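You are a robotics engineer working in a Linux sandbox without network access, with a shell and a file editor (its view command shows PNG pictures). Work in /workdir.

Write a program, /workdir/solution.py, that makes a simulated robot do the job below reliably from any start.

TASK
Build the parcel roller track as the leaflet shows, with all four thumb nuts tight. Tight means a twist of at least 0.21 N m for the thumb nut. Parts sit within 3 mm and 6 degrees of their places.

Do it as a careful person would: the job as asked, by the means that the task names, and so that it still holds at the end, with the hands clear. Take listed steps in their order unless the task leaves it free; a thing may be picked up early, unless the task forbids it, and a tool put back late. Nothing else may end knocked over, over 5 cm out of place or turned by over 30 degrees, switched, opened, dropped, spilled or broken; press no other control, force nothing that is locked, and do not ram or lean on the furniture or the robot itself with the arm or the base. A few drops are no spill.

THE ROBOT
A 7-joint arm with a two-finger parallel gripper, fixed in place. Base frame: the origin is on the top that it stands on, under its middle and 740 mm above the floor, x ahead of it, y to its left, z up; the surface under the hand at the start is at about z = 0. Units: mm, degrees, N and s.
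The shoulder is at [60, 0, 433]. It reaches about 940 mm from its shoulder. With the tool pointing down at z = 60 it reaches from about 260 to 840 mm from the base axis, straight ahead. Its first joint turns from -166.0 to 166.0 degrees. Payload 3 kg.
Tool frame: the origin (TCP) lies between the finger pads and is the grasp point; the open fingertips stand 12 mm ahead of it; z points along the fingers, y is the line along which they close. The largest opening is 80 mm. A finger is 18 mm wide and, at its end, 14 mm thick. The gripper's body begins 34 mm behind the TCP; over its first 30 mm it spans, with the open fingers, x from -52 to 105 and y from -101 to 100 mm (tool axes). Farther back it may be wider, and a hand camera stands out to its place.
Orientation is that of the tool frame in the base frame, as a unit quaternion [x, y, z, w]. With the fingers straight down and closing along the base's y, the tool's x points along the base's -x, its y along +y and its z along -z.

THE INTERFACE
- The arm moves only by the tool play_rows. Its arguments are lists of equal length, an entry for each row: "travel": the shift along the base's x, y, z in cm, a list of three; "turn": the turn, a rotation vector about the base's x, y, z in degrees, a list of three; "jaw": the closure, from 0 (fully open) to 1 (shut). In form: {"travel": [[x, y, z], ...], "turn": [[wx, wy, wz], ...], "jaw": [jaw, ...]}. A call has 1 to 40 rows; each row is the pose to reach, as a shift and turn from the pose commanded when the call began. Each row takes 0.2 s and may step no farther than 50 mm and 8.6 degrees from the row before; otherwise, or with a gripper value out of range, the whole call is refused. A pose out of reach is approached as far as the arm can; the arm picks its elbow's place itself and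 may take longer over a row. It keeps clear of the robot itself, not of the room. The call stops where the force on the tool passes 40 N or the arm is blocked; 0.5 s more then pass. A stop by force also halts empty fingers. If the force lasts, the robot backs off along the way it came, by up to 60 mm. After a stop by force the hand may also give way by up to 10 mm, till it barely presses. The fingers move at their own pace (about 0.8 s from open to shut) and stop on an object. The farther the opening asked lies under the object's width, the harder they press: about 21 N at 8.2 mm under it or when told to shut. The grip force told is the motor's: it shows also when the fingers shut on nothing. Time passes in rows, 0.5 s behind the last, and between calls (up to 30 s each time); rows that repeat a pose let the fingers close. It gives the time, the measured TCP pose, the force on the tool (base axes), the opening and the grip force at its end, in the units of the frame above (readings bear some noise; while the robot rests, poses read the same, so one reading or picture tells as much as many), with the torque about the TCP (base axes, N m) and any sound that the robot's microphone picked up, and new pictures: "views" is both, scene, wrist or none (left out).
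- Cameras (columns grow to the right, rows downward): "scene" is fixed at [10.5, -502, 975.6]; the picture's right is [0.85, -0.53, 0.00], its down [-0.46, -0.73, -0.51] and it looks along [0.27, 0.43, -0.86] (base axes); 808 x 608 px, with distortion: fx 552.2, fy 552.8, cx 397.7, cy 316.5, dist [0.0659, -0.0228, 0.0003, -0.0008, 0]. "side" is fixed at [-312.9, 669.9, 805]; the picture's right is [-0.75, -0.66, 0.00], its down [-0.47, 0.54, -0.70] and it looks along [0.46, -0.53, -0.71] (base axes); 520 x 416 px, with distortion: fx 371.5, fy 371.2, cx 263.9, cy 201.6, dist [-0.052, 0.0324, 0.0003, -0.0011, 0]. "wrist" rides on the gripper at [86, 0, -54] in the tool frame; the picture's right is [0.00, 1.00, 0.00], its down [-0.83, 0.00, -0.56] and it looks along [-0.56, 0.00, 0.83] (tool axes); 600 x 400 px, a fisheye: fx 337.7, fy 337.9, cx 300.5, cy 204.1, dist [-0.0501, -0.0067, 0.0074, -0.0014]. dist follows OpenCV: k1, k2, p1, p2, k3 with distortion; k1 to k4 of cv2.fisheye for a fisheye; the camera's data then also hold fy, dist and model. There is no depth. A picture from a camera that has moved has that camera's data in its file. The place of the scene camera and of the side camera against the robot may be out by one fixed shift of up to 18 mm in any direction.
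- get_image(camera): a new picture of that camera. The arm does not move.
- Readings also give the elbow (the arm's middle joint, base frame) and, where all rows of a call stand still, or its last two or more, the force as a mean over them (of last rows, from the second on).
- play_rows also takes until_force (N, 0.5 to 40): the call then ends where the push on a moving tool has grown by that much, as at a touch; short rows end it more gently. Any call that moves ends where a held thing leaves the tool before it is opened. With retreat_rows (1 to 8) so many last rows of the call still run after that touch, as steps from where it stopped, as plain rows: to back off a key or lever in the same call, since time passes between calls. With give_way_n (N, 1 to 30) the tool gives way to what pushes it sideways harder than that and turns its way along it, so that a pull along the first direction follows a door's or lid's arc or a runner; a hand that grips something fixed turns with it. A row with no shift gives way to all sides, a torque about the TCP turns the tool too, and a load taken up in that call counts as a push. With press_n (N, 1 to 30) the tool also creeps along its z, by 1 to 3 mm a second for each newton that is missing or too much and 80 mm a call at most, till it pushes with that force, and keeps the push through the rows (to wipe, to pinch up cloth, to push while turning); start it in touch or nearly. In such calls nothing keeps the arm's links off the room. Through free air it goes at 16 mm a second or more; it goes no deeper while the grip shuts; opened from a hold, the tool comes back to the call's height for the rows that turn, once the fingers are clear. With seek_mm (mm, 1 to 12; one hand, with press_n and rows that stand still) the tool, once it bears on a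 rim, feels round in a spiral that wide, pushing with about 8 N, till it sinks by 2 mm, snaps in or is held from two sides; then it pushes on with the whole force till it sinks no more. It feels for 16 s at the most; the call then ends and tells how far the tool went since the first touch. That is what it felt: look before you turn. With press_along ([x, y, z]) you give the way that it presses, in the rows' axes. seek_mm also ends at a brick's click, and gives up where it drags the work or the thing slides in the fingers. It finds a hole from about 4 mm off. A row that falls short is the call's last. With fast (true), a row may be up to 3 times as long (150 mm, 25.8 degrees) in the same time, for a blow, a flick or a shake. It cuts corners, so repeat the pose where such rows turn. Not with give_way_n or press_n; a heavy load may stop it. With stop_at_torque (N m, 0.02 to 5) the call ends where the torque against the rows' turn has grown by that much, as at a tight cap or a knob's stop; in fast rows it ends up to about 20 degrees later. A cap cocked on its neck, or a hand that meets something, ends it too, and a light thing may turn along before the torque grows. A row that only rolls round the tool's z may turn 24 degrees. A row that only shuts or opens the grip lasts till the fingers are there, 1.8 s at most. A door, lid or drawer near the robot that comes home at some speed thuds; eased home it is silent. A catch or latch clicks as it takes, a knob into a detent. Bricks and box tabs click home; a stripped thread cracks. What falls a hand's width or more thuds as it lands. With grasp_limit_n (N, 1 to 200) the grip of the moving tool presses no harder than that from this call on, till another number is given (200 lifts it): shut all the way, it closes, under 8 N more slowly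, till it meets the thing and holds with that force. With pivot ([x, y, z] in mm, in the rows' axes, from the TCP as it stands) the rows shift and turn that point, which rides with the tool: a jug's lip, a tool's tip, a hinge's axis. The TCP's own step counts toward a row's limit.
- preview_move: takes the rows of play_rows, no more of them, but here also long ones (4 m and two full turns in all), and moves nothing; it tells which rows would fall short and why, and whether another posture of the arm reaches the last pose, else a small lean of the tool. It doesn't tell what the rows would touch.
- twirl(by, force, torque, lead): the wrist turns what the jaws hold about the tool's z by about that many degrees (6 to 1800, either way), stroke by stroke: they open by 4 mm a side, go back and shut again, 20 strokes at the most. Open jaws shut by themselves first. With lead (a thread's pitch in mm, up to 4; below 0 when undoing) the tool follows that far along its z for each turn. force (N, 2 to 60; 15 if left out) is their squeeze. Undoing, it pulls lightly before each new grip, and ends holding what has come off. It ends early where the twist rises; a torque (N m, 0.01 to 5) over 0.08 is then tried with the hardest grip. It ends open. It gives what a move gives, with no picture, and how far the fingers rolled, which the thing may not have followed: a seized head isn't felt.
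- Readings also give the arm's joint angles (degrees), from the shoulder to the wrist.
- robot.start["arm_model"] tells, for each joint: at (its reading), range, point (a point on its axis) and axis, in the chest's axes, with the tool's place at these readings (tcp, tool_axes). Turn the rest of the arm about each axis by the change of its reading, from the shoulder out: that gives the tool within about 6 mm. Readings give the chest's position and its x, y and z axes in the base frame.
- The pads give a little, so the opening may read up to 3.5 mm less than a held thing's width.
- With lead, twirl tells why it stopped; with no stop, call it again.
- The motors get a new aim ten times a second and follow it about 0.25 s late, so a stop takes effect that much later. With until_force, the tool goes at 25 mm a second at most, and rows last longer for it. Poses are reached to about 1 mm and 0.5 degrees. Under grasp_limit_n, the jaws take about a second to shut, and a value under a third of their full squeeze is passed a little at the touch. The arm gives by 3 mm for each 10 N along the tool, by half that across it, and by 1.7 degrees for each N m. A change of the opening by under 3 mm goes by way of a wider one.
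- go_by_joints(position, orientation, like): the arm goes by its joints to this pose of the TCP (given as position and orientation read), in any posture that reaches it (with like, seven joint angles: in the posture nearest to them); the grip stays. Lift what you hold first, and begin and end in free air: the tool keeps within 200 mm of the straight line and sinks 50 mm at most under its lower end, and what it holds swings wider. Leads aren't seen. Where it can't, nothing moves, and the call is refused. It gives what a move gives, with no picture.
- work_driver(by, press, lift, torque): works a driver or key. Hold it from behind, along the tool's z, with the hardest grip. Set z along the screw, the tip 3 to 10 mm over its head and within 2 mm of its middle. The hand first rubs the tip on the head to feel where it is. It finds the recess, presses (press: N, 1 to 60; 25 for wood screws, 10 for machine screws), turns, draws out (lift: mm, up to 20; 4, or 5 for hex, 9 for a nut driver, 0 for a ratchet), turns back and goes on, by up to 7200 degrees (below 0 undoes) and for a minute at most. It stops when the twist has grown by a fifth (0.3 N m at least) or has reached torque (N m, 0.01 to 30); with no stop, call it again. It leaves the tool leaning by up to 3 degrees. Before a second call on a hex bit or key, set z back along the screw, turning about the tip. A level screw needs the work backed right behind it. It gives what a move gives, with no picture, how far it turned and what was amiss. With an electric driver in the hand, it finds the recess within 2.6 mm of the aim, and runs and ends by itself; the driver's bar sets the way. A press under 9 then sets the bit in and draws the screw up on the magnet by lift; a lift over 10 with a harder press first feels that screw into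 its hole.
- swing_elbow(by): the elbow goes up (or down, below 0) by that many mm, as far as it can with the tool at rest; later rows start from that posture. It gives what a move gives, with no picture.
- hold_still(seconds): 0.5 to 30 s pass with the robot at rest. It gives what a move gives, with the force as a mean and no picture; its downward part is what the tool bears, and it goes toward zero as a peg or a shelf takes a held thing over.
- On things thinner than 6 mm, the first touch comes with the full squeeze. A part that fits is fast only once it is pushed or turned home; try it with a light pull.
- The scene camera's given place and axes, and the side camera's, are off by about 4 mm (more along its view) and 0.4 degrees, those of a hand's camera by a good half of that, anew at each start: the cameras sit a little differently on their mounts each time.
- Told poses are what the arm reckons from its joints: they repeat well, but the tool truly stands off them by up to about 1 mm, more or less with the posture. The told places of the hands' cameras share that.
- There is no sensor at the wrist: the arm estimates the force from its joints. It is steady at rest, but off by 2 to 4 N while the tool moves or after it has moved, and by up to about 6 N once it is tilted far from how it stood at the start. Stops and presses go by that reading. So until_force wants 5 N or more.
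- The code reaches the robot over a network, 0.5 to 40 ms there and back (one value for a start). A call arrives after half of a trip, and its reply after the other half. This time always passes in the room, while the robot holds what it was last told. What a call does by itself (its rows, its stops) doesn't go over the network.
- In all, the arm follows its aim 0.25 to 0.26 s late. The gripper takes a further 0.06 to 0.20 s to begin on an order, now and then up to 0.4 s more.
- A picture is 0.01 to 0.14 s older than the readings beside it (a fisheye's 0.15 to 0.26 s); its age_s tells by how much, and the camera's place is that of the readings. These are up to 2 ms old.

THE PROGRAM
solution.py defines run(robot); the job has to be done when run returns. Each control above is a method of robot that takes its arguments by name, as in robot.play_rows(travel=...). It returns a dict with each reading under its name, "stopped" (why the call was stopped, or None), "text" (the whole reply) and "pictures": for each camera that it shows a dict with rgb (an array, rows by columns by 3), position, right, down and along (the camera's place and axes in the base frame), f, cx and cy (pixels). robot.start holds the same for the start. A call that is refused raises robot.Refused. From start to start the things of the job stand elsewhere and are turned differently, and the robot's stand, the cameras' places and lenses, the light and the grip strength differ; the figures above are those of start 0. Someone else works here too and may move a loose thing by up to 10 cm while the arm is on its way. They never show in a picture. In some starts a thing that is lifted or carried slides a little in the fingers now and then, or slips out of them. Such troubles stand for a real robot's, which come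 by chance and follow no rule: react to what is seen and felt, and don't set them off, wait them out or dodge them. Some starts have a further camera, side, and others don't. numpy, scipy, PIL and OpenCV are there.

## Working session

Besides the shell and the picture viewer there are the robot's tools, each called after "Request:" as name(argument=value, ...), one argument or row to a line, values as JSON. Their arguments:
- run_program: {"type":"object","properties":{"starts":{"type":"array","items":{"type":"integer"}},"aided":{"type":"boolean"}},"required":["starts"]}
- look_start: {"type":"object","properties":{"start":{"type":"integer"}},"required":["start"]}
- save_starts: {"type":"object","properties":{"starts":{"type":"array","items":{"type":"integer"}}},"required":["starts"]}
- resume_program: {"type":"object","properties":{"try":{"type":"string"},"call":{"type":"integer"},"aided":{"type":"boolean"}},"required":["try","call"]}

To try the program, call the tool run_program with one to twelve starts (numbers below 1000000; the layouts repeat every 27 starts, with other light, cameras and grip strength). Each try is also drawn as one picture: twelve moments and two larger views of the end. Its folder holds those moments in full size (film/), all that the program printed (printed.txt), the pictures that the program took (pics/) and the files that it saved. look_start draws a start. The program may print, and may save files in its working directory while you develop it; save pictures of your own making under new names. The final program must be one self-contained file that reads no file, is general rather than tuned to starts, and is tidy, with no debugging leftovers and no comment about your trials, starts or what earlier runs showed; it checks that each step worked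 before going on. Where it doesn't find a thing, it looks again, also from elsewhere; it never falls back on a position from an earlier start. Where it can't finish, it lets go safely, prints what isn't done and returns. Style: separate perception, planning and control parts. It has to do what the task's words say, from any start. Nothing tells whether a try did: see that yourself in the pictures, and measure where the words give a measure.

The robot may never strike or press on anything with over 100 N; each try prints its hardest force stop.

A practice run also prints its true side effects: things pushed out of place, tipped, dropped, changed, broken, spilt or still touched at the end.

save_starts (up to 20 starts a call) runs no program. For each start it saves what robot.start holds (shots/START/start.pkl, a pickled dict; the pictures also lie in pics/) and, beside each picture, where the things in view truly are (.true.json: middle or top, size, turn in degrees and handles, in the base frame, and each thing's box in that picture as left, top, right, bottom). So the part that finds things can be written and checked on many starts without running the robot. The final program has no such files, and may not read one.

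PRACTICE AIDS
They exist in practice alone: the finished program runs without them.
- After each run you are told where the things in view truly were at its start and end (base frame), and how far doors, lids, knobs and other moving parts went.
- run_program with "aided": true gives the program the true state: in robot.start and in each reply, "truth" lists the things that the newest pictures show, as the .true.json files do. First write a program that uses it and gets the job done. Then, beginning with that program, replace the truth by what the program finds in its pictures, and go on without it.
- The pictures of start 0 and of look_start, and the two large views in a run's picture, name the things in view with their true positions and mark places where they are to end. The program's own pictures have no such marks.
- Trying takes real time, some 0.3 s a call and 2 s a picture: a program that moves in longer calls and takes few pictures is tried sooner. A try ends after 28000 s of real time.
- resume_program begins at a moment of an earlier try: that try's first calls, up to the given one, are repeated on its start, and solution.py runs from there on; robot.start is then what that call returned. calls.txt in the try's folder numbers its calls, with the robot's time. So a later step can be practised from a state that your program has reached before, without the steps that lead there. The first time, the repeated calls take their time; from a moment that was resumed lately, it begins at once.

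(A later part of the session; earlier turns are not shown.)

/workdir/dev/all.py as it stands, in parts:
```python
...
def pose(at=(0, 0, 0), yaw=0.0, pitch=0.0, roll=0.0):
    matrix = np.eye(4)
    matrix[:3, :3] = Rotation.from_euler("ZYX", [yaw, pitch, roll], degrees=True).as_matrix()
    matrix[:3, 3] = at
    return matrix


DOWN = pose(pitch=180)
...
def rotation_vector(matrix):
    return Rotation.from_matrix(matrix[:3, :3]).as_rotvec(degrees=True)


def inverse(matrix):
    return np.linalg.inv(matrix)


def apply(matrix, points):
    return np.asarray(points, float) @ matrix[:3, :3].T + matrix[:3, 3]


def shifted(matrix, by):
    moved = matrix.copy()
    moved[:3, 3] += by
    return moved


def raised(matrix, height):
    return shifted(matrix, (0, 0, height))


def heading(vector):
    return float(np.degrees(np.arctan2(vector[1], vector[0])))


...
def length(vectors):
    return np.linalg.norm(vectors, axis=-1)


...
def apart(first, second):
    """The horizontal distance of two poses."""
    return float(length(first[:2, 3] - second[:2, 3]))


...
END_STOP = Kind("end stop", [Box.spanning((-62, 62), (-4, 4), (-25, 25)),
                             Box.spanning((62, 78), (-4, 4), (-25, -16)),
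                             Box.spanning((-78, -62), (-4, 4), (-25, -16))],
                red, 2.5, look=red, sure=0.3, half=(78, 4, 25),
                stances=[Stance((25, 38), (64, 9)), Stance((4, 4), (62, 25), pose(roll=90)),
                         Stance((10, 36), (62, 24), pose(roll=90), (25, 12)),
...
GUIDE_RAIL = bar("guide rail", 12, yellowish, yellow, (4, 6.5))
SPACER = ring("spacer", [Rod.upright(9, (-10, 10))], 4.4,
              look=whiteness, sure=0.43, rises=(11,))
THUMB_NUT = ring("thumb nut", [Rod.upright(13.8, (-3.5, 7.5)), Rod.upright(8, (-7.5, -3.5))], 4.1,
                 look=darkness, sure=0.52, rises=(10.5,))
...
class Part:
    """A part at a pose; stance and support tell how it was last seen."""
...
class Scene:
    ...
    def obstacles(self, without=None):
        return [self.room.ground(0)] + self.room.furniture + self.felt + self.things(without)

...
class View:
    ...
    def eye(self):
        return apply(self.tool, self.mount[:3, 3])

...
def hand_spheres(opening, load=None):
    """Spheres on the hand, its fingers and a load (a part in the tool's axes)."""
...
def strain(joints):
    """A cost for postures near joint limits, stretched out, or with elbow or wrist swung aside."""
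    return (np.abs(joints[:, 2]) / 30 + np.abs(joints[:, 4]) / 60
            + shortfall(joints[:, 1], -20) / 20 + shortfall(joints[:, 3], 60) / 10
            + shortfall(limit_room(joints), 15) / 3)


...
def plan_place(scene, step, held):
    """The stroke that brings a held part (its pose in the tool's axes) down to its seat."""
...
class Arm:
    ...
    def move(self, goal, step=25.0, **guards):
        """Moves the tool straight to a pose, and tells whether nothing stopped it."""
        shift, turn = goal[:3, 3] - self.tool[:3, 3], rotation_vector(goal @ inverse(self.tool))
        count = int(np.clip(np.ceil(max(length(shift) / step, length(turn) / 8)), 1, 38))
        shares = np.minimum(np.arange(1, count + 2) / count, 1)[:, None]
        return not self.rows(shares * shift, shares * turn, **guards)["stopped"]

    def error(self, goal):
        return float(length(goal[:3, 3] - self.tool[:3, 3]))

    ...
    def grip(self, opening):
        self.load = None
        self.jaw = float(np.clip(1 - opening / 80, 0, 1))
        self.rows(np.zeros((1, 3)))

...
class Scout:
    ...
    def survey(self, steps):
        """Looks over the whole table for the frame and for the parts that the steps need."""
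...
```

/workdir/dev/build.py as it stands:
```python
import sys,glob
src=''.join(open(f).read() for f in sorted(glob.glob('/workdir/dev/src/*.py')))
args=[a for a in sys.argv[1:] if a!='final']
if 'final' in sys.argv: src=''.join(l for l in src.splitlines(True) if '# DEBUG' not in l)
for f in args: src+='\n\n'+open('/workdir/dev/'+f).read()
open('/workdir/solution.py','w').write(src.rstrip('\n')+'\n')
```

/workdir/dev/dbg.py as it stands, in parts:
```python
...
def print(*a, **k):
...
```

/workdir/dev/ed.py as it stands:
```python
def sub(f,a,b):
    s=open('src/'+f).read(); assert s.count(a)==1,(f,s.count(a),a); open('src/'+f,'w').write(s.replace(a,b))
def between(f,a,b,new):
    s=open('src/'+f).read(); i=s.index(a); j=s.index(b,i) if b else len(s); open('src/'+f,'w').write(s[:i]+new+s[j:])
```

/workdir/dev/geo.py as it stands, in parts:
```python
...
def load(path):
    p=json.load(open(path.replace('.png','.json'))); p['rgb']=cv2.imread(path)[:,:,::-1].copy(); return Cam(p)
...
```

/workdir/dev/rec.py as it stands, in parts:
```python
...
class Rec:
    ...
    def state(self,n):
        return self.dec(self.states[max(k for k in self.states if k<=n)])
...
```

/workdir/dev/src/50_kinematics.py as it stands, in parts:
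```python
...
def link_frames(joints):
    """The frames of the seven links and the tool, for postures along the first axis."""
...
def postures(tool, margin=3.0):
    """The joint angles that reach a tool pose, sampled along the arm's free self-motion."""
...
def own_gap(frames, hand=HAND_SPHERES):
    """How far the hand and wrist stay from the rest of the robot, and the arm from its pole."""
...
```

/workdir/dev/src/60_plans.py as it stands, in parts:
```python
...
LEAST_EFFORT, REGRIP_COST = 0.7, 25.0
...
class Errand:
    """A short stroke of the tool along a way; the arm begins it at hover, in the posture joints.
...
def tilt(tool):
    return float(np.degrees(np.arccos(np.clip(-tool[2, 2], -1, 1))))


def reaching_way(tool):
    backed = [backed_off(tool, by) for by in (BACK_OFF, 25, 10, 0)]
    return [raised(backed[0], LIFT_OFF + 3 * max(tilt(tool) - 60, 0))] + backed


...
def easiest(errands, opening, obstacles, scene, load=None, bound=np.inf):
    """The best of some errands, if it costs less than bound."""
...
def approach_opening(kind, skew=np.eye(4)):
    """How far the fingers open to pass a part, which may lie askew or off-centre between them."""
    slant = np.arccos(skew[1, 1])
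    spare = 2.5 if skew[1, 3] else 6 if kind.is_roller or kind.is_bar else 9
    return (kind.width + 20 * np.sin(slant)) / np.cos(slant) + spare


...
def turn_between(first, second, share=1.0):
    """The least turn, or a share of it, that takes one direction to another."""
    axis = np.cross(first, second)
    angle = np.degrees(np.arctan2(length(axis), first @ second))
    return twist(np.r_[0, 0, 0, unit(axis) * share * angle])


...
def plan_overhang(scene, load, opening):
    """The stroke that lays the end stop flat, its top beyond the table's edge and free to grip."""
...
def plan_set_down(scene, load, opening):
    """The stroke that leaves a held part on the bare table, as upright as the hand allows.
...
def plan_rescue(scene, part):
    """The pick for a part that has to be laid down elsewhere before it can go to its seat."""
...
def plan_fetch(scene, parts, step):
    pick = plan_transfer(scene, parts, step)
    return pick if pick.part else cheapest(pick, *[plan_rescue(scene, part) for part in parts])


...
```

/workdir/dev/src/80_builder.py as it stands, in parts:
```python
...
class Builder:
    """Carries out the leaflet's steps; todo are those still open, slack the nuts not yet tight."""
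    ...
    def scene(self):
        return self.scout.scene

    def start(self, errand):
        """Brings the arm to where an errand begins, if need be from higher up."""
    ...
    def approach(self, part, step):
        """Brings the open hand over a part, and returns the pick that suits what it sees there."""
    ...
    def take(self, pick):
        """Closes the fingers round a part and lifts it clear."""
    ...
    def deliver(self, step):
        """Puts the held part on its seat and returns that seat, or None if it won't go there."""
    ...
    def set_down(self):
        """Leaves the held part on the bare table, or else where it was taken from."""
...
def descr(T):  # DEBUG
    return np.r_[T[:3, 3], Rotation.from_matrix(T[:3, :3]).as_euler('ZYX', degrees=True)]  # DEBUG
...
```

View /workdir/runs/050_start212/film.png

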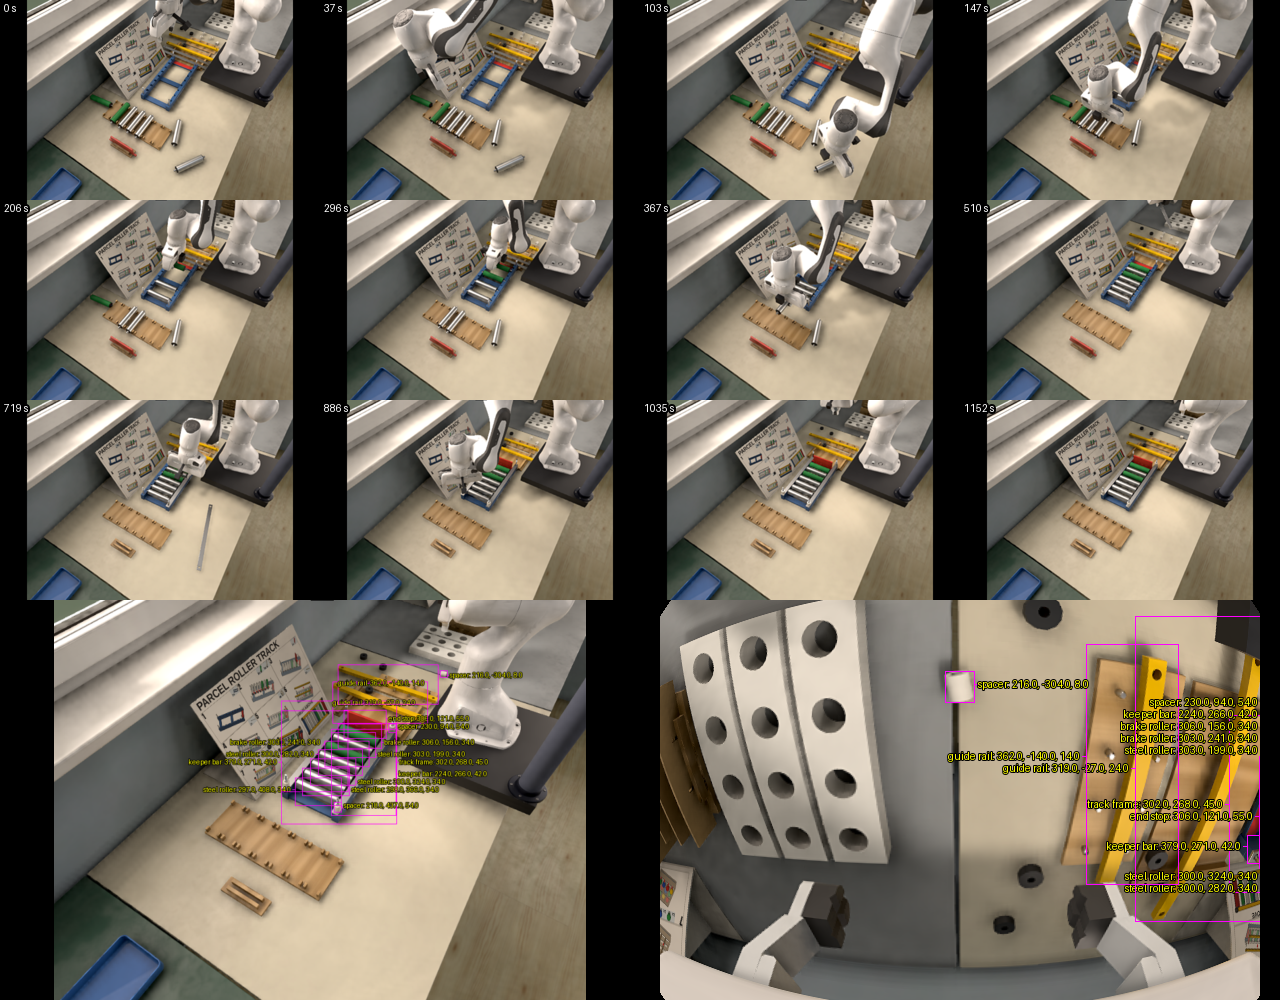

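```bash
cd /workdir/runs/050_start215; python3 - <<'E'
import glob,json,cv2,numpy as np
fs=sorted(glob.glob('pics/*_wrist.png'),key=lambda f:int(f.split('/')[-1].split('_')[0]))
print(len(fs))
out=[]
for f in fs[140:235]:
    j=json.load(open(f[:-4]+'.json')); 
    R=np.array([j['right'],j['down'],j['along']]).T
    M=np.array([[0,1,0],[-0.83,0,-0.56],[-0.56,0,0.83]]).T
    T=R@M.T; p=np.array(j['position'])-T@[86,0,-54]
    out.append(f"{f[5:-10]}:{p[0]:.0f},{p[1]:.0f},{p[2]:.0f}")
print(' '.join(out))
E
```

```text
323
786:138,574,205 789:138,531,204 791:159,552,204 793:-35,524,90 797:323,576,89 800:137,552,93 812:280,37,153 825:338,35,192 831:364,52,247 837:281,38,152 843:338,37,193 851:365,51,246 857:281,37,151 871:365,52,246 877:338,35,193 892:281,38,151 904:365,52,246 910:338,37,193 923:280,38,151 944:364,52,246 950:337,37,193 952:280,38,152 964:363,52,246 975:337,37,193 987:279,37,152 997:337,38,193 1003:364,52,246 1013:280,39,151 1025:364,52,246 1031:337,38,193 1045:280,38,151 1060:364,52,246 1067:338,38,193 1078:281,37,152 1092:365,52,246 1098:338,35,193 1111:116,553,205 1115:138,574,205 1119:138,531,205 1121:159,552,204 1124:-20,577,90 1126:309,581,89 1129:160,552,93 1141:279,62,152 1144:338,37,194 1150:419,59,230 1157:279,63,151 1169:338,36,193 1176:419,59,230 1183:279,63,151 1186:338,36,193 1193:419,60,231 1200:282,12,153 1215:419,59,230 1222:338,34,193 1236:281,13,152 1239:337,36,194 1246:418,59,230 1252:282,11,152 1267:365,52,247 1273:338,34,194 1287:282,12,152 1298:338,36,193 1305:418,59,230 1312:282,12,151 1324:338,36,193 1332:419,60,231 1339:282,11,151 1364:338,34,193 1377:117,551,204 1381:139,572,205 1384:139,529,204 1386:161,551,204 1390:-19,575,89 1394:310,523,89 1400:128,551,94 1414:281,38,152 1428:380,39,186 1435:281,38,152 1458:380,39,187 1466:280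,36,153 1478:351,-10,210 1483:271,-365,241 1486:472,-411,241 1492:356,170,242 1494:471,410,241 1496:311,434,241 1500:364,52,246 1504:379,40,186 1512:280,36,153 1526:364,52,246 1530:379,40,186 1536:281,38,153 1552:379,40,186 1559:280,38,153
```

View /workdir/runs/050_start215/film.png

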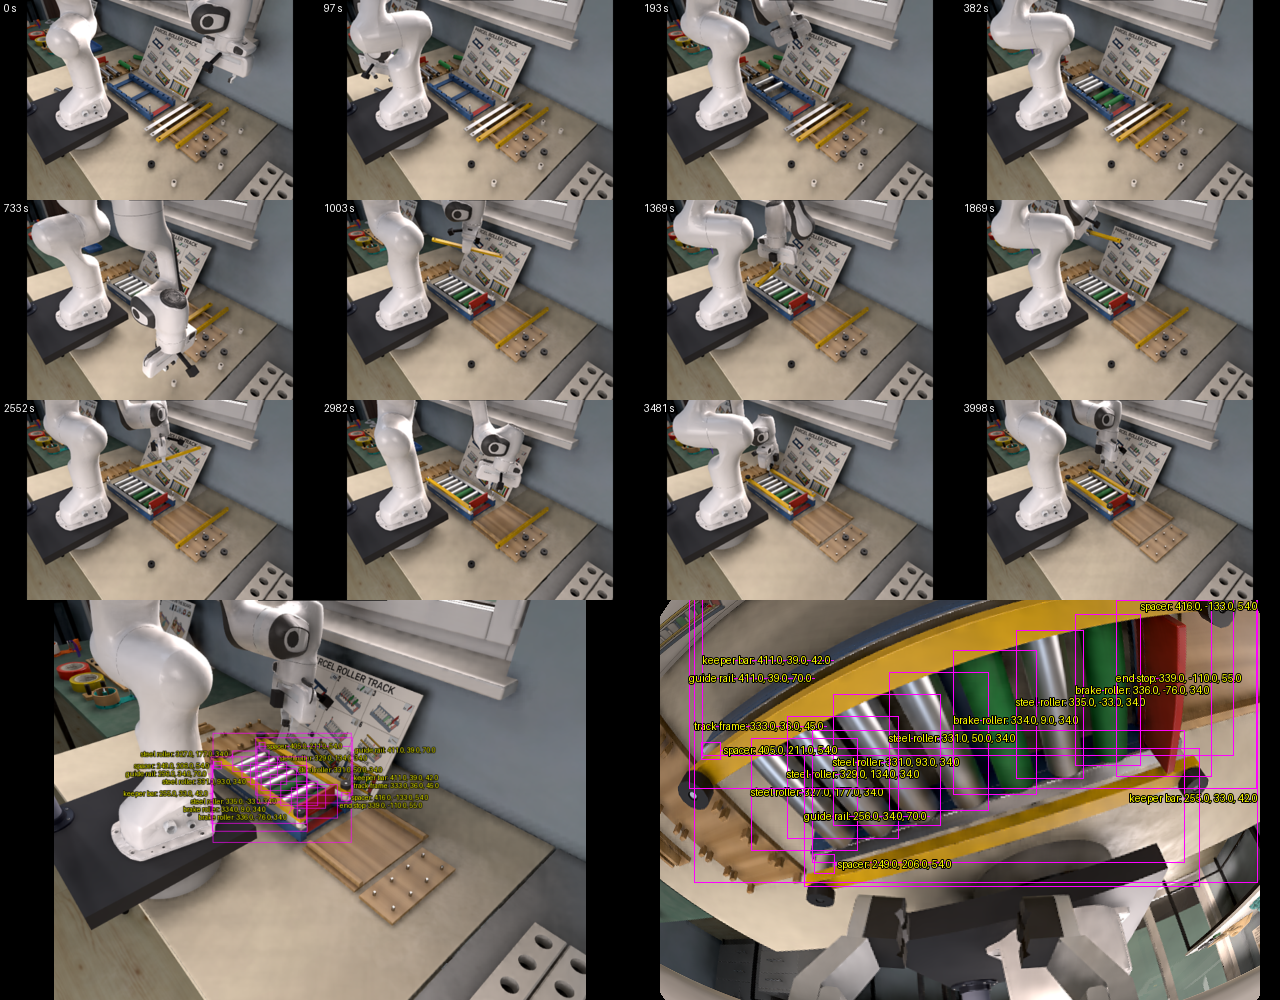

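```bash
cd /workdir/runs/050_start215; python3 - <<'E'
import glob,json,cv2,numpy as np
fs=sorted(glob.glob('pics/*_wrist.png'),key=lambda f:int(f.split('/')[-1].split('_')[0]))
def tcp(f):
    j=json.load(open(f[:-4]+'.json')); 
    R=np.array([j['right'],j['down'],j['along']]).T
    M=np.array([[0,1,0],[-0.83,0,-0.56],[-0.56,0,0.83]]).T
    T=R@M.T; p=np.array(j['position'])-T@[86,0,-54]
    return f"{f[5:-10]}:{p[0]:.0f},{p[1]:.0f},{p[2]:.0f}/x{T[0,0]:.1f},{T[1,0]:.1f}/t{np.degrees(np.arccos(min(1,-T[2,2]))):.0f}"
print(' '.join(tcp(f) for f in fs[68:84]));print()
print(' '.join(tcp(f) for f in fs[112:140]));print()
print(' '.join(tcp(f) for f in fs[235:285]))
print(json.load(open(fs[144][:-4]+'.json')).keys())
E
awk '$1>=735 && $1<=790 {printf "%s %s %s; ", $1,$2,substr($4,1,4)}' calls.txt
```

```text
354:253,100,119/x0.0,-1.0/t11 363:253,100,68/x0.0,-1.0/t12 366:254,99,119/x0.0,-1.0/t11 369:379,40,186/x0.9,-0.3/t15 373:235,-240,100/x-0.9,-0.5/t14 375:496,-226,94/x1.0,0.0/t14 379:372,-235,107/x-1.0,-0.0/t0 389:412,38,119/x-0.0,1.0/t0 398:412,37,70/x-0.0,1.0/t0 401:412,38,119/x-0.0,1.0/t0 403:410,46,173/x-0.9,-0.0/t30 408:475,-374,91/x0.9,-0.5/t0 411:499,-387,103/x-0.8,-0.6/t0 426:249,205,135/x1.0,0.2/t0 433:249,205,69/x1.0,0.2/t0 436:248,205,134/x1.0,0.2/t0

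599:281,37,148/x-0.0,1.0/t0 601:338,38,193/x0.9,0.4/t0 607:365,52,246/x-0.9,0.3/t14 613:281,37,148/x-0.0,1.0/t0 626:338,34,193/x1.0,-0.3/t0 632:365,52,246/x-0.9,0.3/t14 638:281,37,148/x-0.0,1.0/t0 651:365,51,246/x-0.9,0.3/t15 657:338,34,193/x1.0,-0.3/t0 662:280,37,148/x-0.0,1.0/t0 667:338,33,193/x1.0,-0.3/t0 673:365,51,247/x-0.9,0.3/t15 680:281,37,148/x-0.0,1.0/t0 692:365,51,246/x-0.9,0.3/t15 698:338,34,193/x1.0,-0.3/t0 703:281,37,148/x-0.0,1.0/t0 705:338,37,192/x0.9,0.4/t0 710:364,51,247/x-0.9,0.3/t14 716:281,37,148/x-0.0,1.0/t0 727:338,38,193/x0.9,0.4/t0 732:365,52,246/x-0.9,0.3/t14 738:281,37,148/x-0.0,1.0/t0 743:338,34,193/x1.0,-0.3/t0 749:364,51,246/x-0.9,0.3/t14 755:281,37,148/x-0.0,1.0/t0 766:339,37,193/x0.9,0.4/t0 771:365,52,246/x-0.9,0.3/t14 782:117,552,205/x-1.0,0.0/t0

1580:379,40,186/x0.9,-0.3/t15 1588:281,37,153/x-0.0,1.0/t11 1602:345,47,183/x-0.0,1.0/t12 1609:271,-364,241/x-0.4,0.7/t32 1612:471,-411,241/x-0.6,0.6/t32 1618:356,171,242/x-0.7,-0.4/t32 1620:472,410,241/x-0.7,-0.7/t9 1622:312,433,241/x-0.4,-0.7/t32 1626:364,51,246/x-0.9,0.3/t15 1630:379,40,186/x0.9,-0.3/t15 1636:280,39,153/x0.0,-1.0/t11 1646:364,52,246/x-0.9,0.3/t15 1651:379,40,186/x0.9,-0.3/t15 1659:280,36,153/x-0.0,1.0/t11 1672:344,46,184/x-0.0,1.0/t11 1679:272,-364,241/x-0.4,0.7/t32 1682:472,-411,241/x-0.6,0.6/t32 1688:357,169,241/x-0.7,-0.4/t32 1690:472,410,241/x-0.7,-0.7/t9 1692:312,433,241/x-0.4,-0.7/t32 1696:364,53,247/x-0.9,0.3/t15 1700:379,40,186/x0.9,-0.3/t15 1706:279,38,153/x0.0,-1.0/t11 1720:379,39,186/x0.9,-0.3/t15 1726:280,38,153/x0.0,-1.0/t11 1739:363,51,246/x-0.9,0.3/t15 1743:379,39,187/x0.9,-0.3/t15 1756:117,552,204/x-1.0,-0.0/t0 1760:138,574,204/x0.0,1.0/t0 1763:138,530,204/x-0.0,-1.0/t0 1765:160,552,204/x1.0,0.0/t0 1767:-37,580,89/x0.0,-1.0/t0 1769:322,577,89/x-0.5,-0.9/t0 1772:113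,553,92/x1.0,0.0/t0 1784:279,62,152/x0.0,-1.0/t0 1797:418,58,231/x-0.8,0.3/t30 1807:338,37,193/x0.9,0.4/t0 1817:279,63,152/x0.0,-1.0/t0 1826:256,56,79/x0.0,-1.0/t0 1830:279,63,151/x0.0,-1.0/t0 1833:410,47,174/x-0.9,-0.0/t29 1838:239,-319,97/x0.0,-1.0/t0 1840:566,-307,91/x-0.0,-1.0/t15 1843:412,-347,107/x-1.0,-0.0/t0 1865:152,516,205/x-1.0,0.0/t0 1868:184,497,205/x0.5,-0.9/t0 1871:185,589,192/x-0.0,1.0/t15 1873:193,526,204/x0.9,0.5/t0 1875:30,421,89/x-0.5,0.9/t0 1879:360,568,90/x-0.5,-0.9/t0
dict_keys(['position', 'right', 'down', 'along', 'f', 'cx', 'cy', 'fy', 'dist', 'model', 'age_s'])
735 1294.4 play; 736 1297.2 go_b; 737 1299.9 go_b; 738 1300.7 play; 739 1302.7 play; 740 1305.2 go_b; 741 1305.9 play; 742 1307.5 play; 743 1308.7 play; 744 1311.6 play; 745 1312.7 play; 746 1313.9 play; 747 1315.5 play; 748 1317.5 go_b; 749 1319.1 go_b; 750 1320.7 go_b; 751 1322.3 go_b; 752 1323.8 go_b; 753 1324.6 play; 754 1325.7 play; 755 1326.4 play; 756 1327.2 play; 757 1327.9 play; 758 1330.5 play; 759 1334.8 play; 760 1335.7 play; 761 1337.0 play; 762 1339.5 go_b; 763 1341.7 go_b; 764 1343.6 go_b; 765 1344.3 play; 766 1346.4 go_b; 767 1348.0 go_b; 768 1349.6 go_b; 769 1351.1 go_b; 770 1352.0 go_b; 771 1352.8 play; 772 1355.3 go_b; 773 1357.1 go_b; 774 1358.7 go_b; 775 1360.3 go_b; 776 1361.8 go_b; 777 1362.5 play; 778 1364.5 go_b; 779 1365.9 go_b; 780 1367.3 go_b; 781 1369.0 go_b; 782 1369.7 play; 783 1371.4 go_b; 784 1372.9 go_b; 785 1374.3 go_b; 786 1375.8 go_b; 787 1377.2 go_b; 788 1378.5 go_b; 789 1379.3 play; 790 1382.2 go_b; 
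```

```bash
cd /workdir/dev; cat > e1.py <<'E'
from ed import *
between('60_plans.py','def plan_set_down(scene, load, opening):','    errands, places, upright =','''def plan_set_down(scene, load, opening):
    """The stroke that leaves a held part on the bare table, as upright as the hand allows.

    An end stop can be stood up only from the table's edge; upside down, it is first tipped over.
    A ring that is held by its faces is laid on its side.
    """
    kind, rest, righting = load.model, np.eye(4), load.model.righting
    is_edgewise = abs(load.where[1, 2]) > 0.7
    if kind is END_STOP and is_edgewise:
        return plan_overhang(scene, load, opening)
    if kind is END_STOP and load.where[2, 2] > 0:
        rest, righting = pose(roll=90), 72
    if kind.is_ring and is_edgewise:
        rest, righting = shifted(DOWN @ load.where, -apply(DOWN, load.where[:3, 3])), 0
''')
between('60_plans.py','def plan_rescue(scene, part):','def plan_fetch(','''def plan_rescue(scene, part):
    """The pick for a part that has to be laid down elsewhere before it can go to its seat.

    A ring on its side is taken by its faces only as a last resort.
    """
    kind, options, is_square = part.model, [], part.model.is_square_edged
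    rolls = (0,) if kind.is_roller else (0, 90, -90)
    for twin, roll in itertools.product(kind.twins, rolls):
        twin = twin @ pose(roll=roll)
        where = part.where @ twin
        if abs(where[2, 1]) > (0.7 if is_square else 0.1) or (kind.is_roller and where[2, 2] < 0):
            continue
        level = pose(where[:3, 3], heading(where[:3, 1]) - 90)
        middle = pose(where[:3, 3])
        squared = middle @ turn_between(where[:3, 1], level[:3, 1]) @ inverse(middle) @ part.where
        width = 2 * kind.half[2] if roll else kind.width
        rises = (np.abs(twin[:3, 2]) @ kind.half + 2 if is_square else kind.rises[0], 4)
        leans = (0, 15, -15, 28, -28, 38, 47, 55)
        for slide, lean, rise in itertools.product(kind.slides, leans, rises):
            tool = level @ pose((slide, 0, max(rise, 14.5 - where[2, 3])), pitch=lean) @ DOWN
            held = inverse(tool) @ squared
            if kind not in (THUMB_NUT, END_STOP) and held[2, 2] > 0:
                held = held @ pose(roll=180)
            cost = abs(slide) / 8 + abs(lean) / 12 + tilt(inverse(held)) / 6 + (rise < rises[0])
            cost += REGRIP_COST * (kind.is_ring and roll != 0)
            options.append(Errand(cost, reaching_way(tool), part=part, held=held, width=width))
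    extra = max([0] + [option.width - kind.width for option in options])
    return easiest(options, approach_opening(kind) + extra, scene.obstacles(part), scene)


''')
E
python3 e1.py; python3 build.py; cat > t104.py <<'E'
from rec import *
import time
r=Rec('047_start104')
sc,todo,slack,load,j=r.state(310)
sc.felt=[];sc.failed=[]
step=[s for s in todo if s.kind is SPACER][0]
for at,yaw in (((216,-304,9),11),((216,-304,9),-5),((216,-221,9),-7)):
  for kind in (SPACER,THUMB_NUT):
    p=Part(kind,pose((at[0],at[1],kind.half[0]),yaw,pitch=90),kind.stances[2])
    s2=replace(sc,loose=[q for q in sc.loose if apart(q.where,p.where)>30]+[p])
    t=time.time(); e=plan_fetch(s2,[p],[s for s in todo if s.kind is kind][0]); print(kind.name,at,yaw,round(e.cost,1),e.part and (descr(e.tool),descr(e.held),e.width,e.opening),round(time.time()-t,1))
    if e.part:
        t=time.time();d=plan_set_down(s2,Part(kind,e.held),e.opening); print('   down',round(d.cost,1),d.way and (descr(d.tool),descr(d.tool@e.held)),round(time.time()-t,1))
hand=hand_spheres(19)
for at in ((256,34,127),(256,34,102),(256,34,75),(256,56,79),(256,12,79)):
    for yaw in (90,-90):
        T=pose(at,yaw+2)@DOWN; J=postures(T)[::2]; own=own_gap(link_frames(J),hand); i=np.argmin(strain(J)); print(at,yaw,len(J),J[i].round(),own[i].round(1),own.max().round(1))
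E
OMP_NUM_THREADS=1 python3 t104.py; cat src/50_kinematics.py | sed -n 1,50p;  sed -n 95,129p src/50_kinematics.py
```

```text
spacer (216, -304, 9) 11 42.3 (array([ 216., -304.,   20.,  101.,    0.,  180.]), array([  0.,   0.,  11., -90., -90.,   0.]), np.float64(20.0), np.float64(29.0)) 0.9
   down 0.6 (array([ -8.41, 453.85,  20.  , 180.  ,   0.  , 180.  ]), array([ -8.41, 453.85,   9.  ,  90.  ,  90.  ,   0.  ])) 0.2
thumb nut (216, -304, 9) 11 42.1 (array([ 216. , -304. ,   24.3,  101. ,    0. ,  180. ]), array([  0. ,   0. ,  10.5, -90. , -90. ,   0. ]), np.float64(15.0), np.float64(36.6)) 1.3
   down 0.5 (array([ 99.58, 477.92,  24.3 , 180.  ,   0.  , 180.  ]), array([ 99.58, 477.92,  13.8 ,  90.  ,  90.  ,   0.  ])) 0.2
spacer (216, -304, 9) -5 41.8 (array([ 216., -304.,   20.,   85.,    0.,  180.]), array([  0.,   0.,  11., -90., -90.,   0.]), np.float64(20.0), np.float64(29.0)) 0.5
   down 0.6 (array([  -8.41,  453.85,   20.  , -180.  ,    0.  , -180.  ]), array([ -8.41, 453.85,   9.  ,  90.  ,  90.  ,   0.  ])) 0.2
thumb nut (216, -304, 9) -5 41.7 (array([ 216. , -304. ,   24.3,   85. ,    0. ,  180. ]), array([  0. ,   0. ,  10.5, -90. , -90. ,   0. ]), np.float64(15.0), np.float64(36.6)) 0.5
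   down 0.5 (array([  99.58,  477.92,   24.3 , -180.  ,    0.  , -180.  ]), array([ 99.58, 477.92,  13.8 ,  90.  ,  90.  ,   0.  ])) 0.2
spacer (216, -221, 9) -7 20.9 (array([ 216., -221.,   20.,  173.,    0., -180.]), array([  0.,   0.,  11.,   0., -90.,   0.]), np.float64(18.0), np.float64(29.0)) 0.2
   down 6.0 (array([-112.87,  422.69,   17.99,  150.  ,   63.  ,  180.  ]), array([-104.39,  417.79,   13.  ,  -30.  ,   27.  ,   -0.  ])) 2.3
thumb nut (216, -221, 9) -7 14.9 (array([ 216. , -221. ,   24.3,  173. ,  -38. , -180. ]), array([  -6.46,    0.  ,    8.27, -180.  ,  -52.  , -180.  ]), np.float64(27.6), np.float64(36.6)) 0.1
   down 5.9 (array([ -78.75,  405.82,   20.3 , -180.  ,   43.  , -180.  ]), array([-68.38, 405.82,  18.66,   0.  ,   9.  ,   0.  ])) 2.2
(256, 34, 127) 90 44 [   4.   16.   -6.  161. -149.   -3.   55.] 16.1 16.1
(256, 34, 127) -90 54 [ 16.  16.   6. 161. 150.  -4. -41.] 16.1 16.1
(256, 34, 102) 90 64 [  -6.   22.    2.  159. -148.    2.   52.] 16.1 16.1
(256, 34, 102) -90 73 [ 25.  22.  -2. 159. 149.   2. -38.] 16.1 16.1
(256, 34, 75) 90 85 [ -14.   29.    8.  158. -148.    7.   49.] 12.1 12.1
(256, 34, 75) -90 94 [ -13.   29.    7.  157. -149.    7. -130.] 12.1 12.1
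(256, 56, 79) 90 87 [  -6.   28.    7.  157. -147.    6.   55.] 15.2 15.2
(256, 56, 79) -90 94 [  -5.   28.    6.  157. -148.    5. -124.] 15.2 15.2
(256, 12, 79) 90 78 [ -19.   28.    7.  158. -149.    6.   44.] 12.4 12.4
(256, 12, 79) -90 89 [ -19.   28.    7.  158. -149.    6. -136.] 12.4 12.4
# ======================================================================================
# Planning: the arm's postures and paths
# ======================================================================================

SHOULDER = np.array([60.0, 0.0, 433.0])
LINKS = ((0, 0, 0), (0, 0, -90), (0, 316, 90), (82.5, 0, 90), (-82.5, 384, -90), (0, 0, 90),
         (88, 0, 90))
JOINT_SIGN = np.array([1, 1, 1, -1, 1, -1, 1])
JOINT_ZERO = np.array([0, 0, 0, 0, 0, 180, 0])
JOINT_RANGE = np.array([[-164, 164], [-99, 99], [-164, 164], [6, 174], [-164, 164], [-33, 179],
                        [-209, 119]])
WRIST_TO_TOOL = pose((0, 0, 207), yaw=180)


def sphere_row(start, end, radius, count):
    return np.c_[np.linspace(start, end, count), np.full(count, radius)]


LINK_SPHERES = (
    (2, sphere_row((0, 0, -200), (0, 0, -70), 64, 3)),
    (3, sphere_row((0, 0, -55), (0, 0, 55), 64, 3)),
    (4, sphere_row((0, 0, -300), (0, 0, -220), 62, 2)),
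    (4, sphere_row((0, 65, -170), (0, 85, -60), 38, 3)),
    (4, sphere_row((0, 75, 0), (0, 0, 0), 55, 2)),
    (6, sphere_row((0, 0, -35), (0, 0, 70), 50, 4)),
    (6, sphere_row((20, 35, 84), (45, 45, 84), 28, 2)),
)
HAND_SPHERES = np.vstack([
    sphere_row((0, -82, -53), (0, 82, -53), 22, 9),
    sphere_row((0, -76, -78), (0, 76, -78), 30, 5),
    [(90, 0, -60, 22), (60, 0, -80, 14), (-40, 0, -56, 18), (-40, 0, -76, 18)],
])
CAMERA_POLE = Rod.upright(35, (100, 1500), (-162, 166))
OWN_BASE = [
    Box.spanning((-200, 152), (-130, 218), (66, 102)),
    Rod.upright(105, (0, 66)),
    Rod.upright(78, (100, 300), SHOULDER[:2]),
    Rod.upright(66, (300, 433), SHOULDER[:2]),
    Box.spanning((-95, 60), (-95, 95), (100, 225)),
    CAMERA_POLE,
]


def link_frames(joints):
    """The frames of the seven links and the tool, for postures along the first axis."""
    angles = np.radians(np.atleast_2d(joints) * JOINT_SIGN + JOINT_ZERO)
    frame, frames = pose(SHOULDER), []
    for (offset, rise, tilt), angle in zip(LINKS, angles.T):
        turn = np.tile(pose((0, 0, rise)), (len(angle), 1, 1))
        turn[:, 0, 0] = turn[:, 1, 1] = np.cos(angle)

def within_reach(tool):
    """A quick test that rules out most of the poses that are too far away."""
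    flange = inverse(tool @ inverse(WRIST_TO_TOOL))
    x, y, z = apply(flange, SHOULDER)
    return np.hypot(np.hypot(x, y) - LINKS[6][0], z) < 719


def limit_room(joints):
    """How far the postures are from their nearest joint limit."""
    return np.minimum(joints - JOINT_RANGE[:, 0], JOINT_RANGE[:, 1] - joints).min(axis=-1)


def carried(frames, spheres):
    return np.einsum("nij,sj->nsi", frames[:, :3, :3], spheres[:, :3]) + frames[:, None, :3, 3]


def arm_spheres(frames, hand=HAND_SPHERES):
    """Centres and radii of spheres that cover the arm from the upper arm to the hand."""
    groups = LINK_SPHERES + ((7, hand),)
    return (np.concatenate([carried(frames[link], spheres) for link, spheres in groups], axis=1),
            np.concatenate([spheres[:, 3] for _, spheres in groups]))


def own_gap(frames, hand=HAND_SPHERES):
    """How far the hand and wrist stay from the rest of the robot, and the arm from its pole."""
    centres, radii = arm_spheres(frames, hand)
    trunk = np.vstack([sphere_row((0, 0, -60), (0, 0, 60), 64, 3), [(0, -110, 0, 62)]])
    outer, outer_radii = centres[:, 11:], radii[11:]
    between = length(outer[:, :, None] - carried(frames[1], trunk)[:, None])
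    return np.min([(between - outer_radii[:, None] - trunk[:, 3]).min(axis=(1, 2)),
                   gap(OWN_BASE, outer, outer_radii),
                   gap([CAMERA_POLE], centres[:, :11], radii[:11])], axis=0)

<sys>:0: UserWarning: Gimbal lock detected. Setting third angle to zero since it is not possible to uniquely determine all angles.
```

```bash
cd /workdir/dev; cat > tgt4.py <<'E'
def _build(self):
    self.scout.survey(self.todo)
    sc, arm = self.scene, self.arm
    if sc.frame[1, 3] > 150:
        lying = [p for p in sc.loose if p.model is SPACER and abs(p.where[2, 2]) < 0.5]
        print("## lying", len(lying))
        step = [s for s in self.todo if s.kind is SPACER][0]
        globals()['REGRIP_COST'] = -60.0
        pf = plan_fetch; globals()['plan_fetch'] = lambda scene, parts, step: plan_rescue(scene, parts[0])
        self.take(self.approach(lying[0], step))
        globals()['REGRIP_COST'] = 25.0; globals()['plan_fetch'] = pf
        print("## held", descr(arm.load.where), self.deliver(step))
        for _ in range(3):
            self.set_down()
            p = sc.loose[-1]; print("## lies", p.model.name, descr(p.where))
            if abs(p.where[2, 2]) > 0.9: break
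            self.take(self.approach(p, step))
        return
    step = [s for s in self.todo if s.kind is GUIDE_RAIL]
    step = min(step, key=lambda s: (sc.frame @ s.seat)[0, 3])
    arm.grip(19)
    variants = [(0, 0), (22, 0), (0, 12), (45, 0), (65, 0), (65, 12), (65, -12), (-65, 0)]
    for slide, pitch in variants[int(abs(arm.robot.start["position"][0]) * 10) % 1::1]:
        held = inverse(pose((slide, 0, 4), pitch=pitch) @ DOWN)
        e = plan_place(sc, step, held)
        if e.hover is None: print("## none", slide, pitch); continue
        self.start(e)
        print("## grip", slide, pitch, round(e.cost, 1), e.drop, e.joints.round(), e.tool[:3, 3].round())
        for h in (e.way[0][2, 3] - e.tool[2, 3], 27, 20, 6, 0):
            goal = raised(e.tool, h); ok = arm.move(goal, 6 if h < 30 else 25, **(dict(until_force=15) if h < 30 else {}))
            print(f"##    h{h:.0f}", ok, (arm.tool - goal)[:3, 3], round(length(rotation_vector(goal @ inverse(arm.tool))), 1), arm.joints.round(), round(own_gap(link_frames(arm.joints), hand_spheres(19))[0]))
            if not ok or arm.error(goal) > 2: print(arm.last["text"][:500].replace("\n", " | "))
        arm.move(e.way[0]); arm.move(e.hover)


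_old_build = Builder.build
Builder.build = _build
Builder.finish = lambda self: None
E
python3 build.py dbg.py tgt4.py
```

```text
(no output)
```

Request:
run_program(
  starts=[215,212],
  aided=true,
)

```text
start 215: the program ran to its end; ended at 214 s after 124 calls; force stops 0; side effects: none; picture: runs/051_start215/film.png
truly, at the start (base frame, mm): track frame middle [333.0, 36.0, 45.0], turned -88.0 degrees; steel roller middle [210.0, 350.0, 23.0], turned 0.0 degrees; steel roller middle [260.0, 350.0, 23.0], turned 0.0 degrees; steel roller middle [310.0, 350.0, 23.0], turned 0.0 degrees; steel roller middle [360.0, 350.0, 23.0], turned 0.0 degrees; brake roller middle [460.0, 350.0, 23.0], turned 0.0 degrees; steel roller middle [34.0, 314.0, 15.0], turned 15.0 degrees; brake roller middle [615.0, 370.0, 15.0], turned 22.0 degrees; end stop middle [335.0, 490.0, 33.0], turned -90.0 degrees; keeper bar middle [370.0, -192.0, 20.0], turned 0.0 degrees; guide rail middle [370.0, -276.0, 24.0], turned 0.0 degrees; keeper bar middle [370.0, -234.0, 20.0], turned 0.0 degrees; guide rail middle [411.0, -347.0, 15.0], turned 0.0 degrees; spacer middle [108.0, -450.0, 10.0], turned -80.0 degrees; spacer middle [290.0, -519.0, 10.0], turned 35.0 degrees; spacer middle [498.0, -388.0, 10.0], turned 74.0 degrees
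truly, at the end (base frame, mm): track frame middle [333.0, 36.0, 45.0], turned -88.0 degrees; steel roller middle [210.0, 350.0, 23.0], turned 0.0 degrees; steel roller middle [260.0, 350.0, 23.0], turned 0.0 degrees; steel roller middle [310.0, 350.0, 23.0], turned 0.0 degrees; steel roller middle [360.0, 350.0, 23.0], turned 0.0 degrees; brake roller middle [460.0, 350.0, 23.0], turned 0.0 degrees; steel roller middle [34.0, 314.0, 15.0], turned 15.0 degrees; brake roller middle [615.0, 370.0, 15.0], turned 22.0 degrees; end stop middle [335.0, 490.0, 33.0], turned -90.0 degrees; keeper bar middle [370.0, -192.0, 20.0], turned 0.0 degrees; guide rail middle [370.0, -276.0, 24.0], turned 0.0 degrees; keeper bar middle [370.0, -234.0, 20.0], turned 0.0 degrees; guide rail middle [411.0, -347.0, 15.0], turned 0.0 degrees; spacer middle [108.0, -450.0, 10.0], turned -80.0 degrees; spacer middle [290.0, -519.0, 10.0], turned 35.0 degrees; spacer middle [498.0, -388.0, 10.0], turned 74.0 degrees
61. -140.   -3.   55.] [254.  78.  75.]
72 ##    h47 True [ 0.6 -0.3  0.2] 0.4 [   9.   17.   -3.  161. -137.   -2.   51.] 32
73 ##    h27 True [ 0. -0. -0.] 0.3 [   4.   22.    2.  159. -142.    1.   56.] 32
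74 ##    h20 True [ 0.1  0.2 -0.6] 0.5 [   3.   24.    4.  158. -142.    3.   57.] 27
75 ##    h6 True [0.  0.3 0.6] 0.4 [   0.   27.    6.  157. -144.    5.   58.] 17
76 ##    h0 True [-0.5 -0.3  0.2] 0.3 [  -1.   29.    7.  157. -145.    6.   58.] 10
79 ## grip 65 0 4.6 13 [  21.   18.   -8.  159. -141.   -4.   62.] [253.  98.  87.]
80 ##    h35 True [0.  0.2 0.7] 0.4 [  22.   18.  -10.  160. -136.   -4.   56.] 43
81 ##    h27 True [ 0.1  0.5 -0. ] 0.1 [  15.   20.   -3.  159. -138.   -2.   57.] 44
82 ##    h20 True [ 0.4 -0.2 -0.2] 0.1 [  12.   21.   -0.  159. -139.   -0.   58.] 39
83 ##    h6 True [ 0.  -0.3  0.2] 0.1 [   8.   24.    4.  157. -141.    2.   60.] 26
84 ##    h0 True [-0.2 -0.1 -0.3] 0.1 [   6.   26.    5.  157. -141.    3.   60.] 20
91 ## grip 65 12 4.4 1 [  49.   24.    0.  154.  142.  -14. -185.] [253.  98.  75.]
92 ##    h47 True [ 0.1 -0.2  0.2] 0.5 [  44.   24.    6.  155.  134.  -14. -176.] 53
93 ##    h27 True [0.3 1.  0.2] 0.4 [  54.   28.   -1.  155.  131.  -10. -170.] 33
94 ##    h20 True [-0.7 -0.8 -0.3] 0.3 [  56.   29.   -3.  155.  131.   -8. -170.] 26
95 ##    h6 True [0.4 0.3 0.3] 0.4 [  58.   32.   -4.  153.  130.   -6. -168.] 15
96 ##    h0 True [ 0.5 -0.2 -0.3] 0.4 [  61.   34.   -7.  153.  131.   -5. -168.] 9
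104 ## grip 65 -12 5.9 8 [ -39.   25.   32.  162. -139.    2.   38.] [253.  98.  82.]
105 ##    h40 True [0.1 0.3 0.1] 0.3 [ -40.   26.   33.  162. -138.    3.   37.] 34
106 ##    h27 True [-0.5 -0.8 -0.1] 0.4 [ -40.   30.   32.  161. -140.    5.   36.] 33
107 ##    h20 True [0.3 0.1 0.2] 0.2 [ -40.   31.   32.  161. -140.    7.   37.] 33
108 ##    h6 True [-0.1 -0.  -0.6] 0.2 [ -40.   35.   31.  160. -142.   10.   37.] 20
109 ##    h0 True [0.3 0.4 0.1] 0.4 [ -39.   36.   30.  159. -142.   10.   36.] 16
117 ## grip -65 0 4.5 1 [ 33.  18.   8. 159. 140.  -4. -11.] [253.  98.  75.]
118 ##    h47 True [0.1 1.  0.1] 0.1 [ 33.  18.   8. 158. 143.  -4. -14.] 44
119 ##    h27 True [-0.3 -0.5 -0.1] 0.2 [ 41.  23.  -0. 157. 143.   0. -14.] 34
120 ##    h20 True [ 0.1 -0.3  0.1] 0.2 [ 43.  24.  -2. 157. 144.   1. -15.] 28
121 ##    h6 True [ 0.3  0.4 -0.2] 0.7 [ 44.  28.  -3. 155. 144.   3. -15.] 16
122 ##    h0 True [-0.1 -0.3 -0.1] 0.4 [ 47.  29.  -6. 155. 146.   5. -16.] 10
124 ## robot 214 s, real 208 s, cpu 34 s

start 212: the program ran to its end; ended at 169 s after 83 calls; force stops 0; side effects: none; picture: runs/051_start212/film.png
truly, at the start (base frame, mm): track frame middle [302.0, 268.0, 45.0], turned -88.0 degrees; steel roller middle [-12.0, 644.0, 15.0], turned -33.0 degrees; steel roller middle [109.0, 540.0, 15.0], turned 18.0 degrees; steel roller middle [260.0, 600.0, 23.0], turned 0.0 degrees; steel roller middle [310.0, 600.0, 23.0], turned 0.0 degrees; brake roller middle [410.0, 600.0, 23.0], turned 0.0 degrees; steel roller middle [360.0, 600.0, 23.0], turned 0.0 degrees; brake roller middle [547.0, 594.0, 19.0], turned -86.0 degrees; end stop middle [285.0, 740.0, 33.0], turned -90.0 degrees; keeper bar middle [320.0, 58.0, 20.0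], turned 0.0 degrees; guide rail middle [319.0, -27.0, 24.0], turned 0.0 degrees; keeper bar middle [320.0, 16.0, 20.0], turned 0.0 degrees; guide rail middle [362.0, -140.0, 14.0], turned -178.0 degrees; spacer middle [216.0, -221.0, 8.0], turned -7.0 degrees; spacer middle [273.0, -248.0, 10.0], turned 166.0 degrees; spacer middle [339.0, -270.0, 10.0], turned -61.0 degrees
truly, at the end (base frame, mm): track frame middle [302.0, 268.0, 45.0], turned -88.0 degrees; steel roller middle [-12.0, 644.0, 15.0], turned -33.0 degrees; steel roller middle [109.0, 540.0, 15.0], turned 18.0 degrees; steel roller middle [260.0, 600.0, 23.0], turned 0.0 degrees; steel roller middle [310.0, 600.0, 23.0], turned 0.0 degrees; brake roller middle [410.0, 600.0, 23.0], turned 0.0 degrees; steel roller middle [360.0, 600.0, 23.0], turned 0.0 degrees; brake roller middle [547.0, 594.0, 19.0], turned -86.0 degrees; end stop middle [285.0, 740.0, 33.0], turned -90.0 degrees; keeper bar middle [320.0, 58.0, 20.0], turned 0.0 degrees; guide rail middle [319.0, -27.0, 24.0], turned 0.0 degrees; keeper bar middle [320.0, 16.0, 20.0], turned 0.0 degrees; guide rail middle [362.0, -140.0, 14.0], turned -178.0 degrees; spacer middle [-81.0, 422.0, 14.0], turned -143.0 degrees; spacer middle [273.0, -248.0, 10.0], turned 166.0 degrees; spacer middle [339.0, -270.0, 10.0], turned -61.0 degrees
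39 ## lying 1
54 ## held [ -0.6   0.   12.6 180.  -89.8 -90. ] None
68 ## lies spacer [ -7.8 465.5   6.4  91.4  89.8   2.3]
83 ## "solution.py", line 2087, in note
    raise Loss(lost, "slipped out of the fingers")
<run_path>.Loss: the spacer slipped out of the fingers

83 ## robot 169 s, real 206 s, cpu 45 s
```

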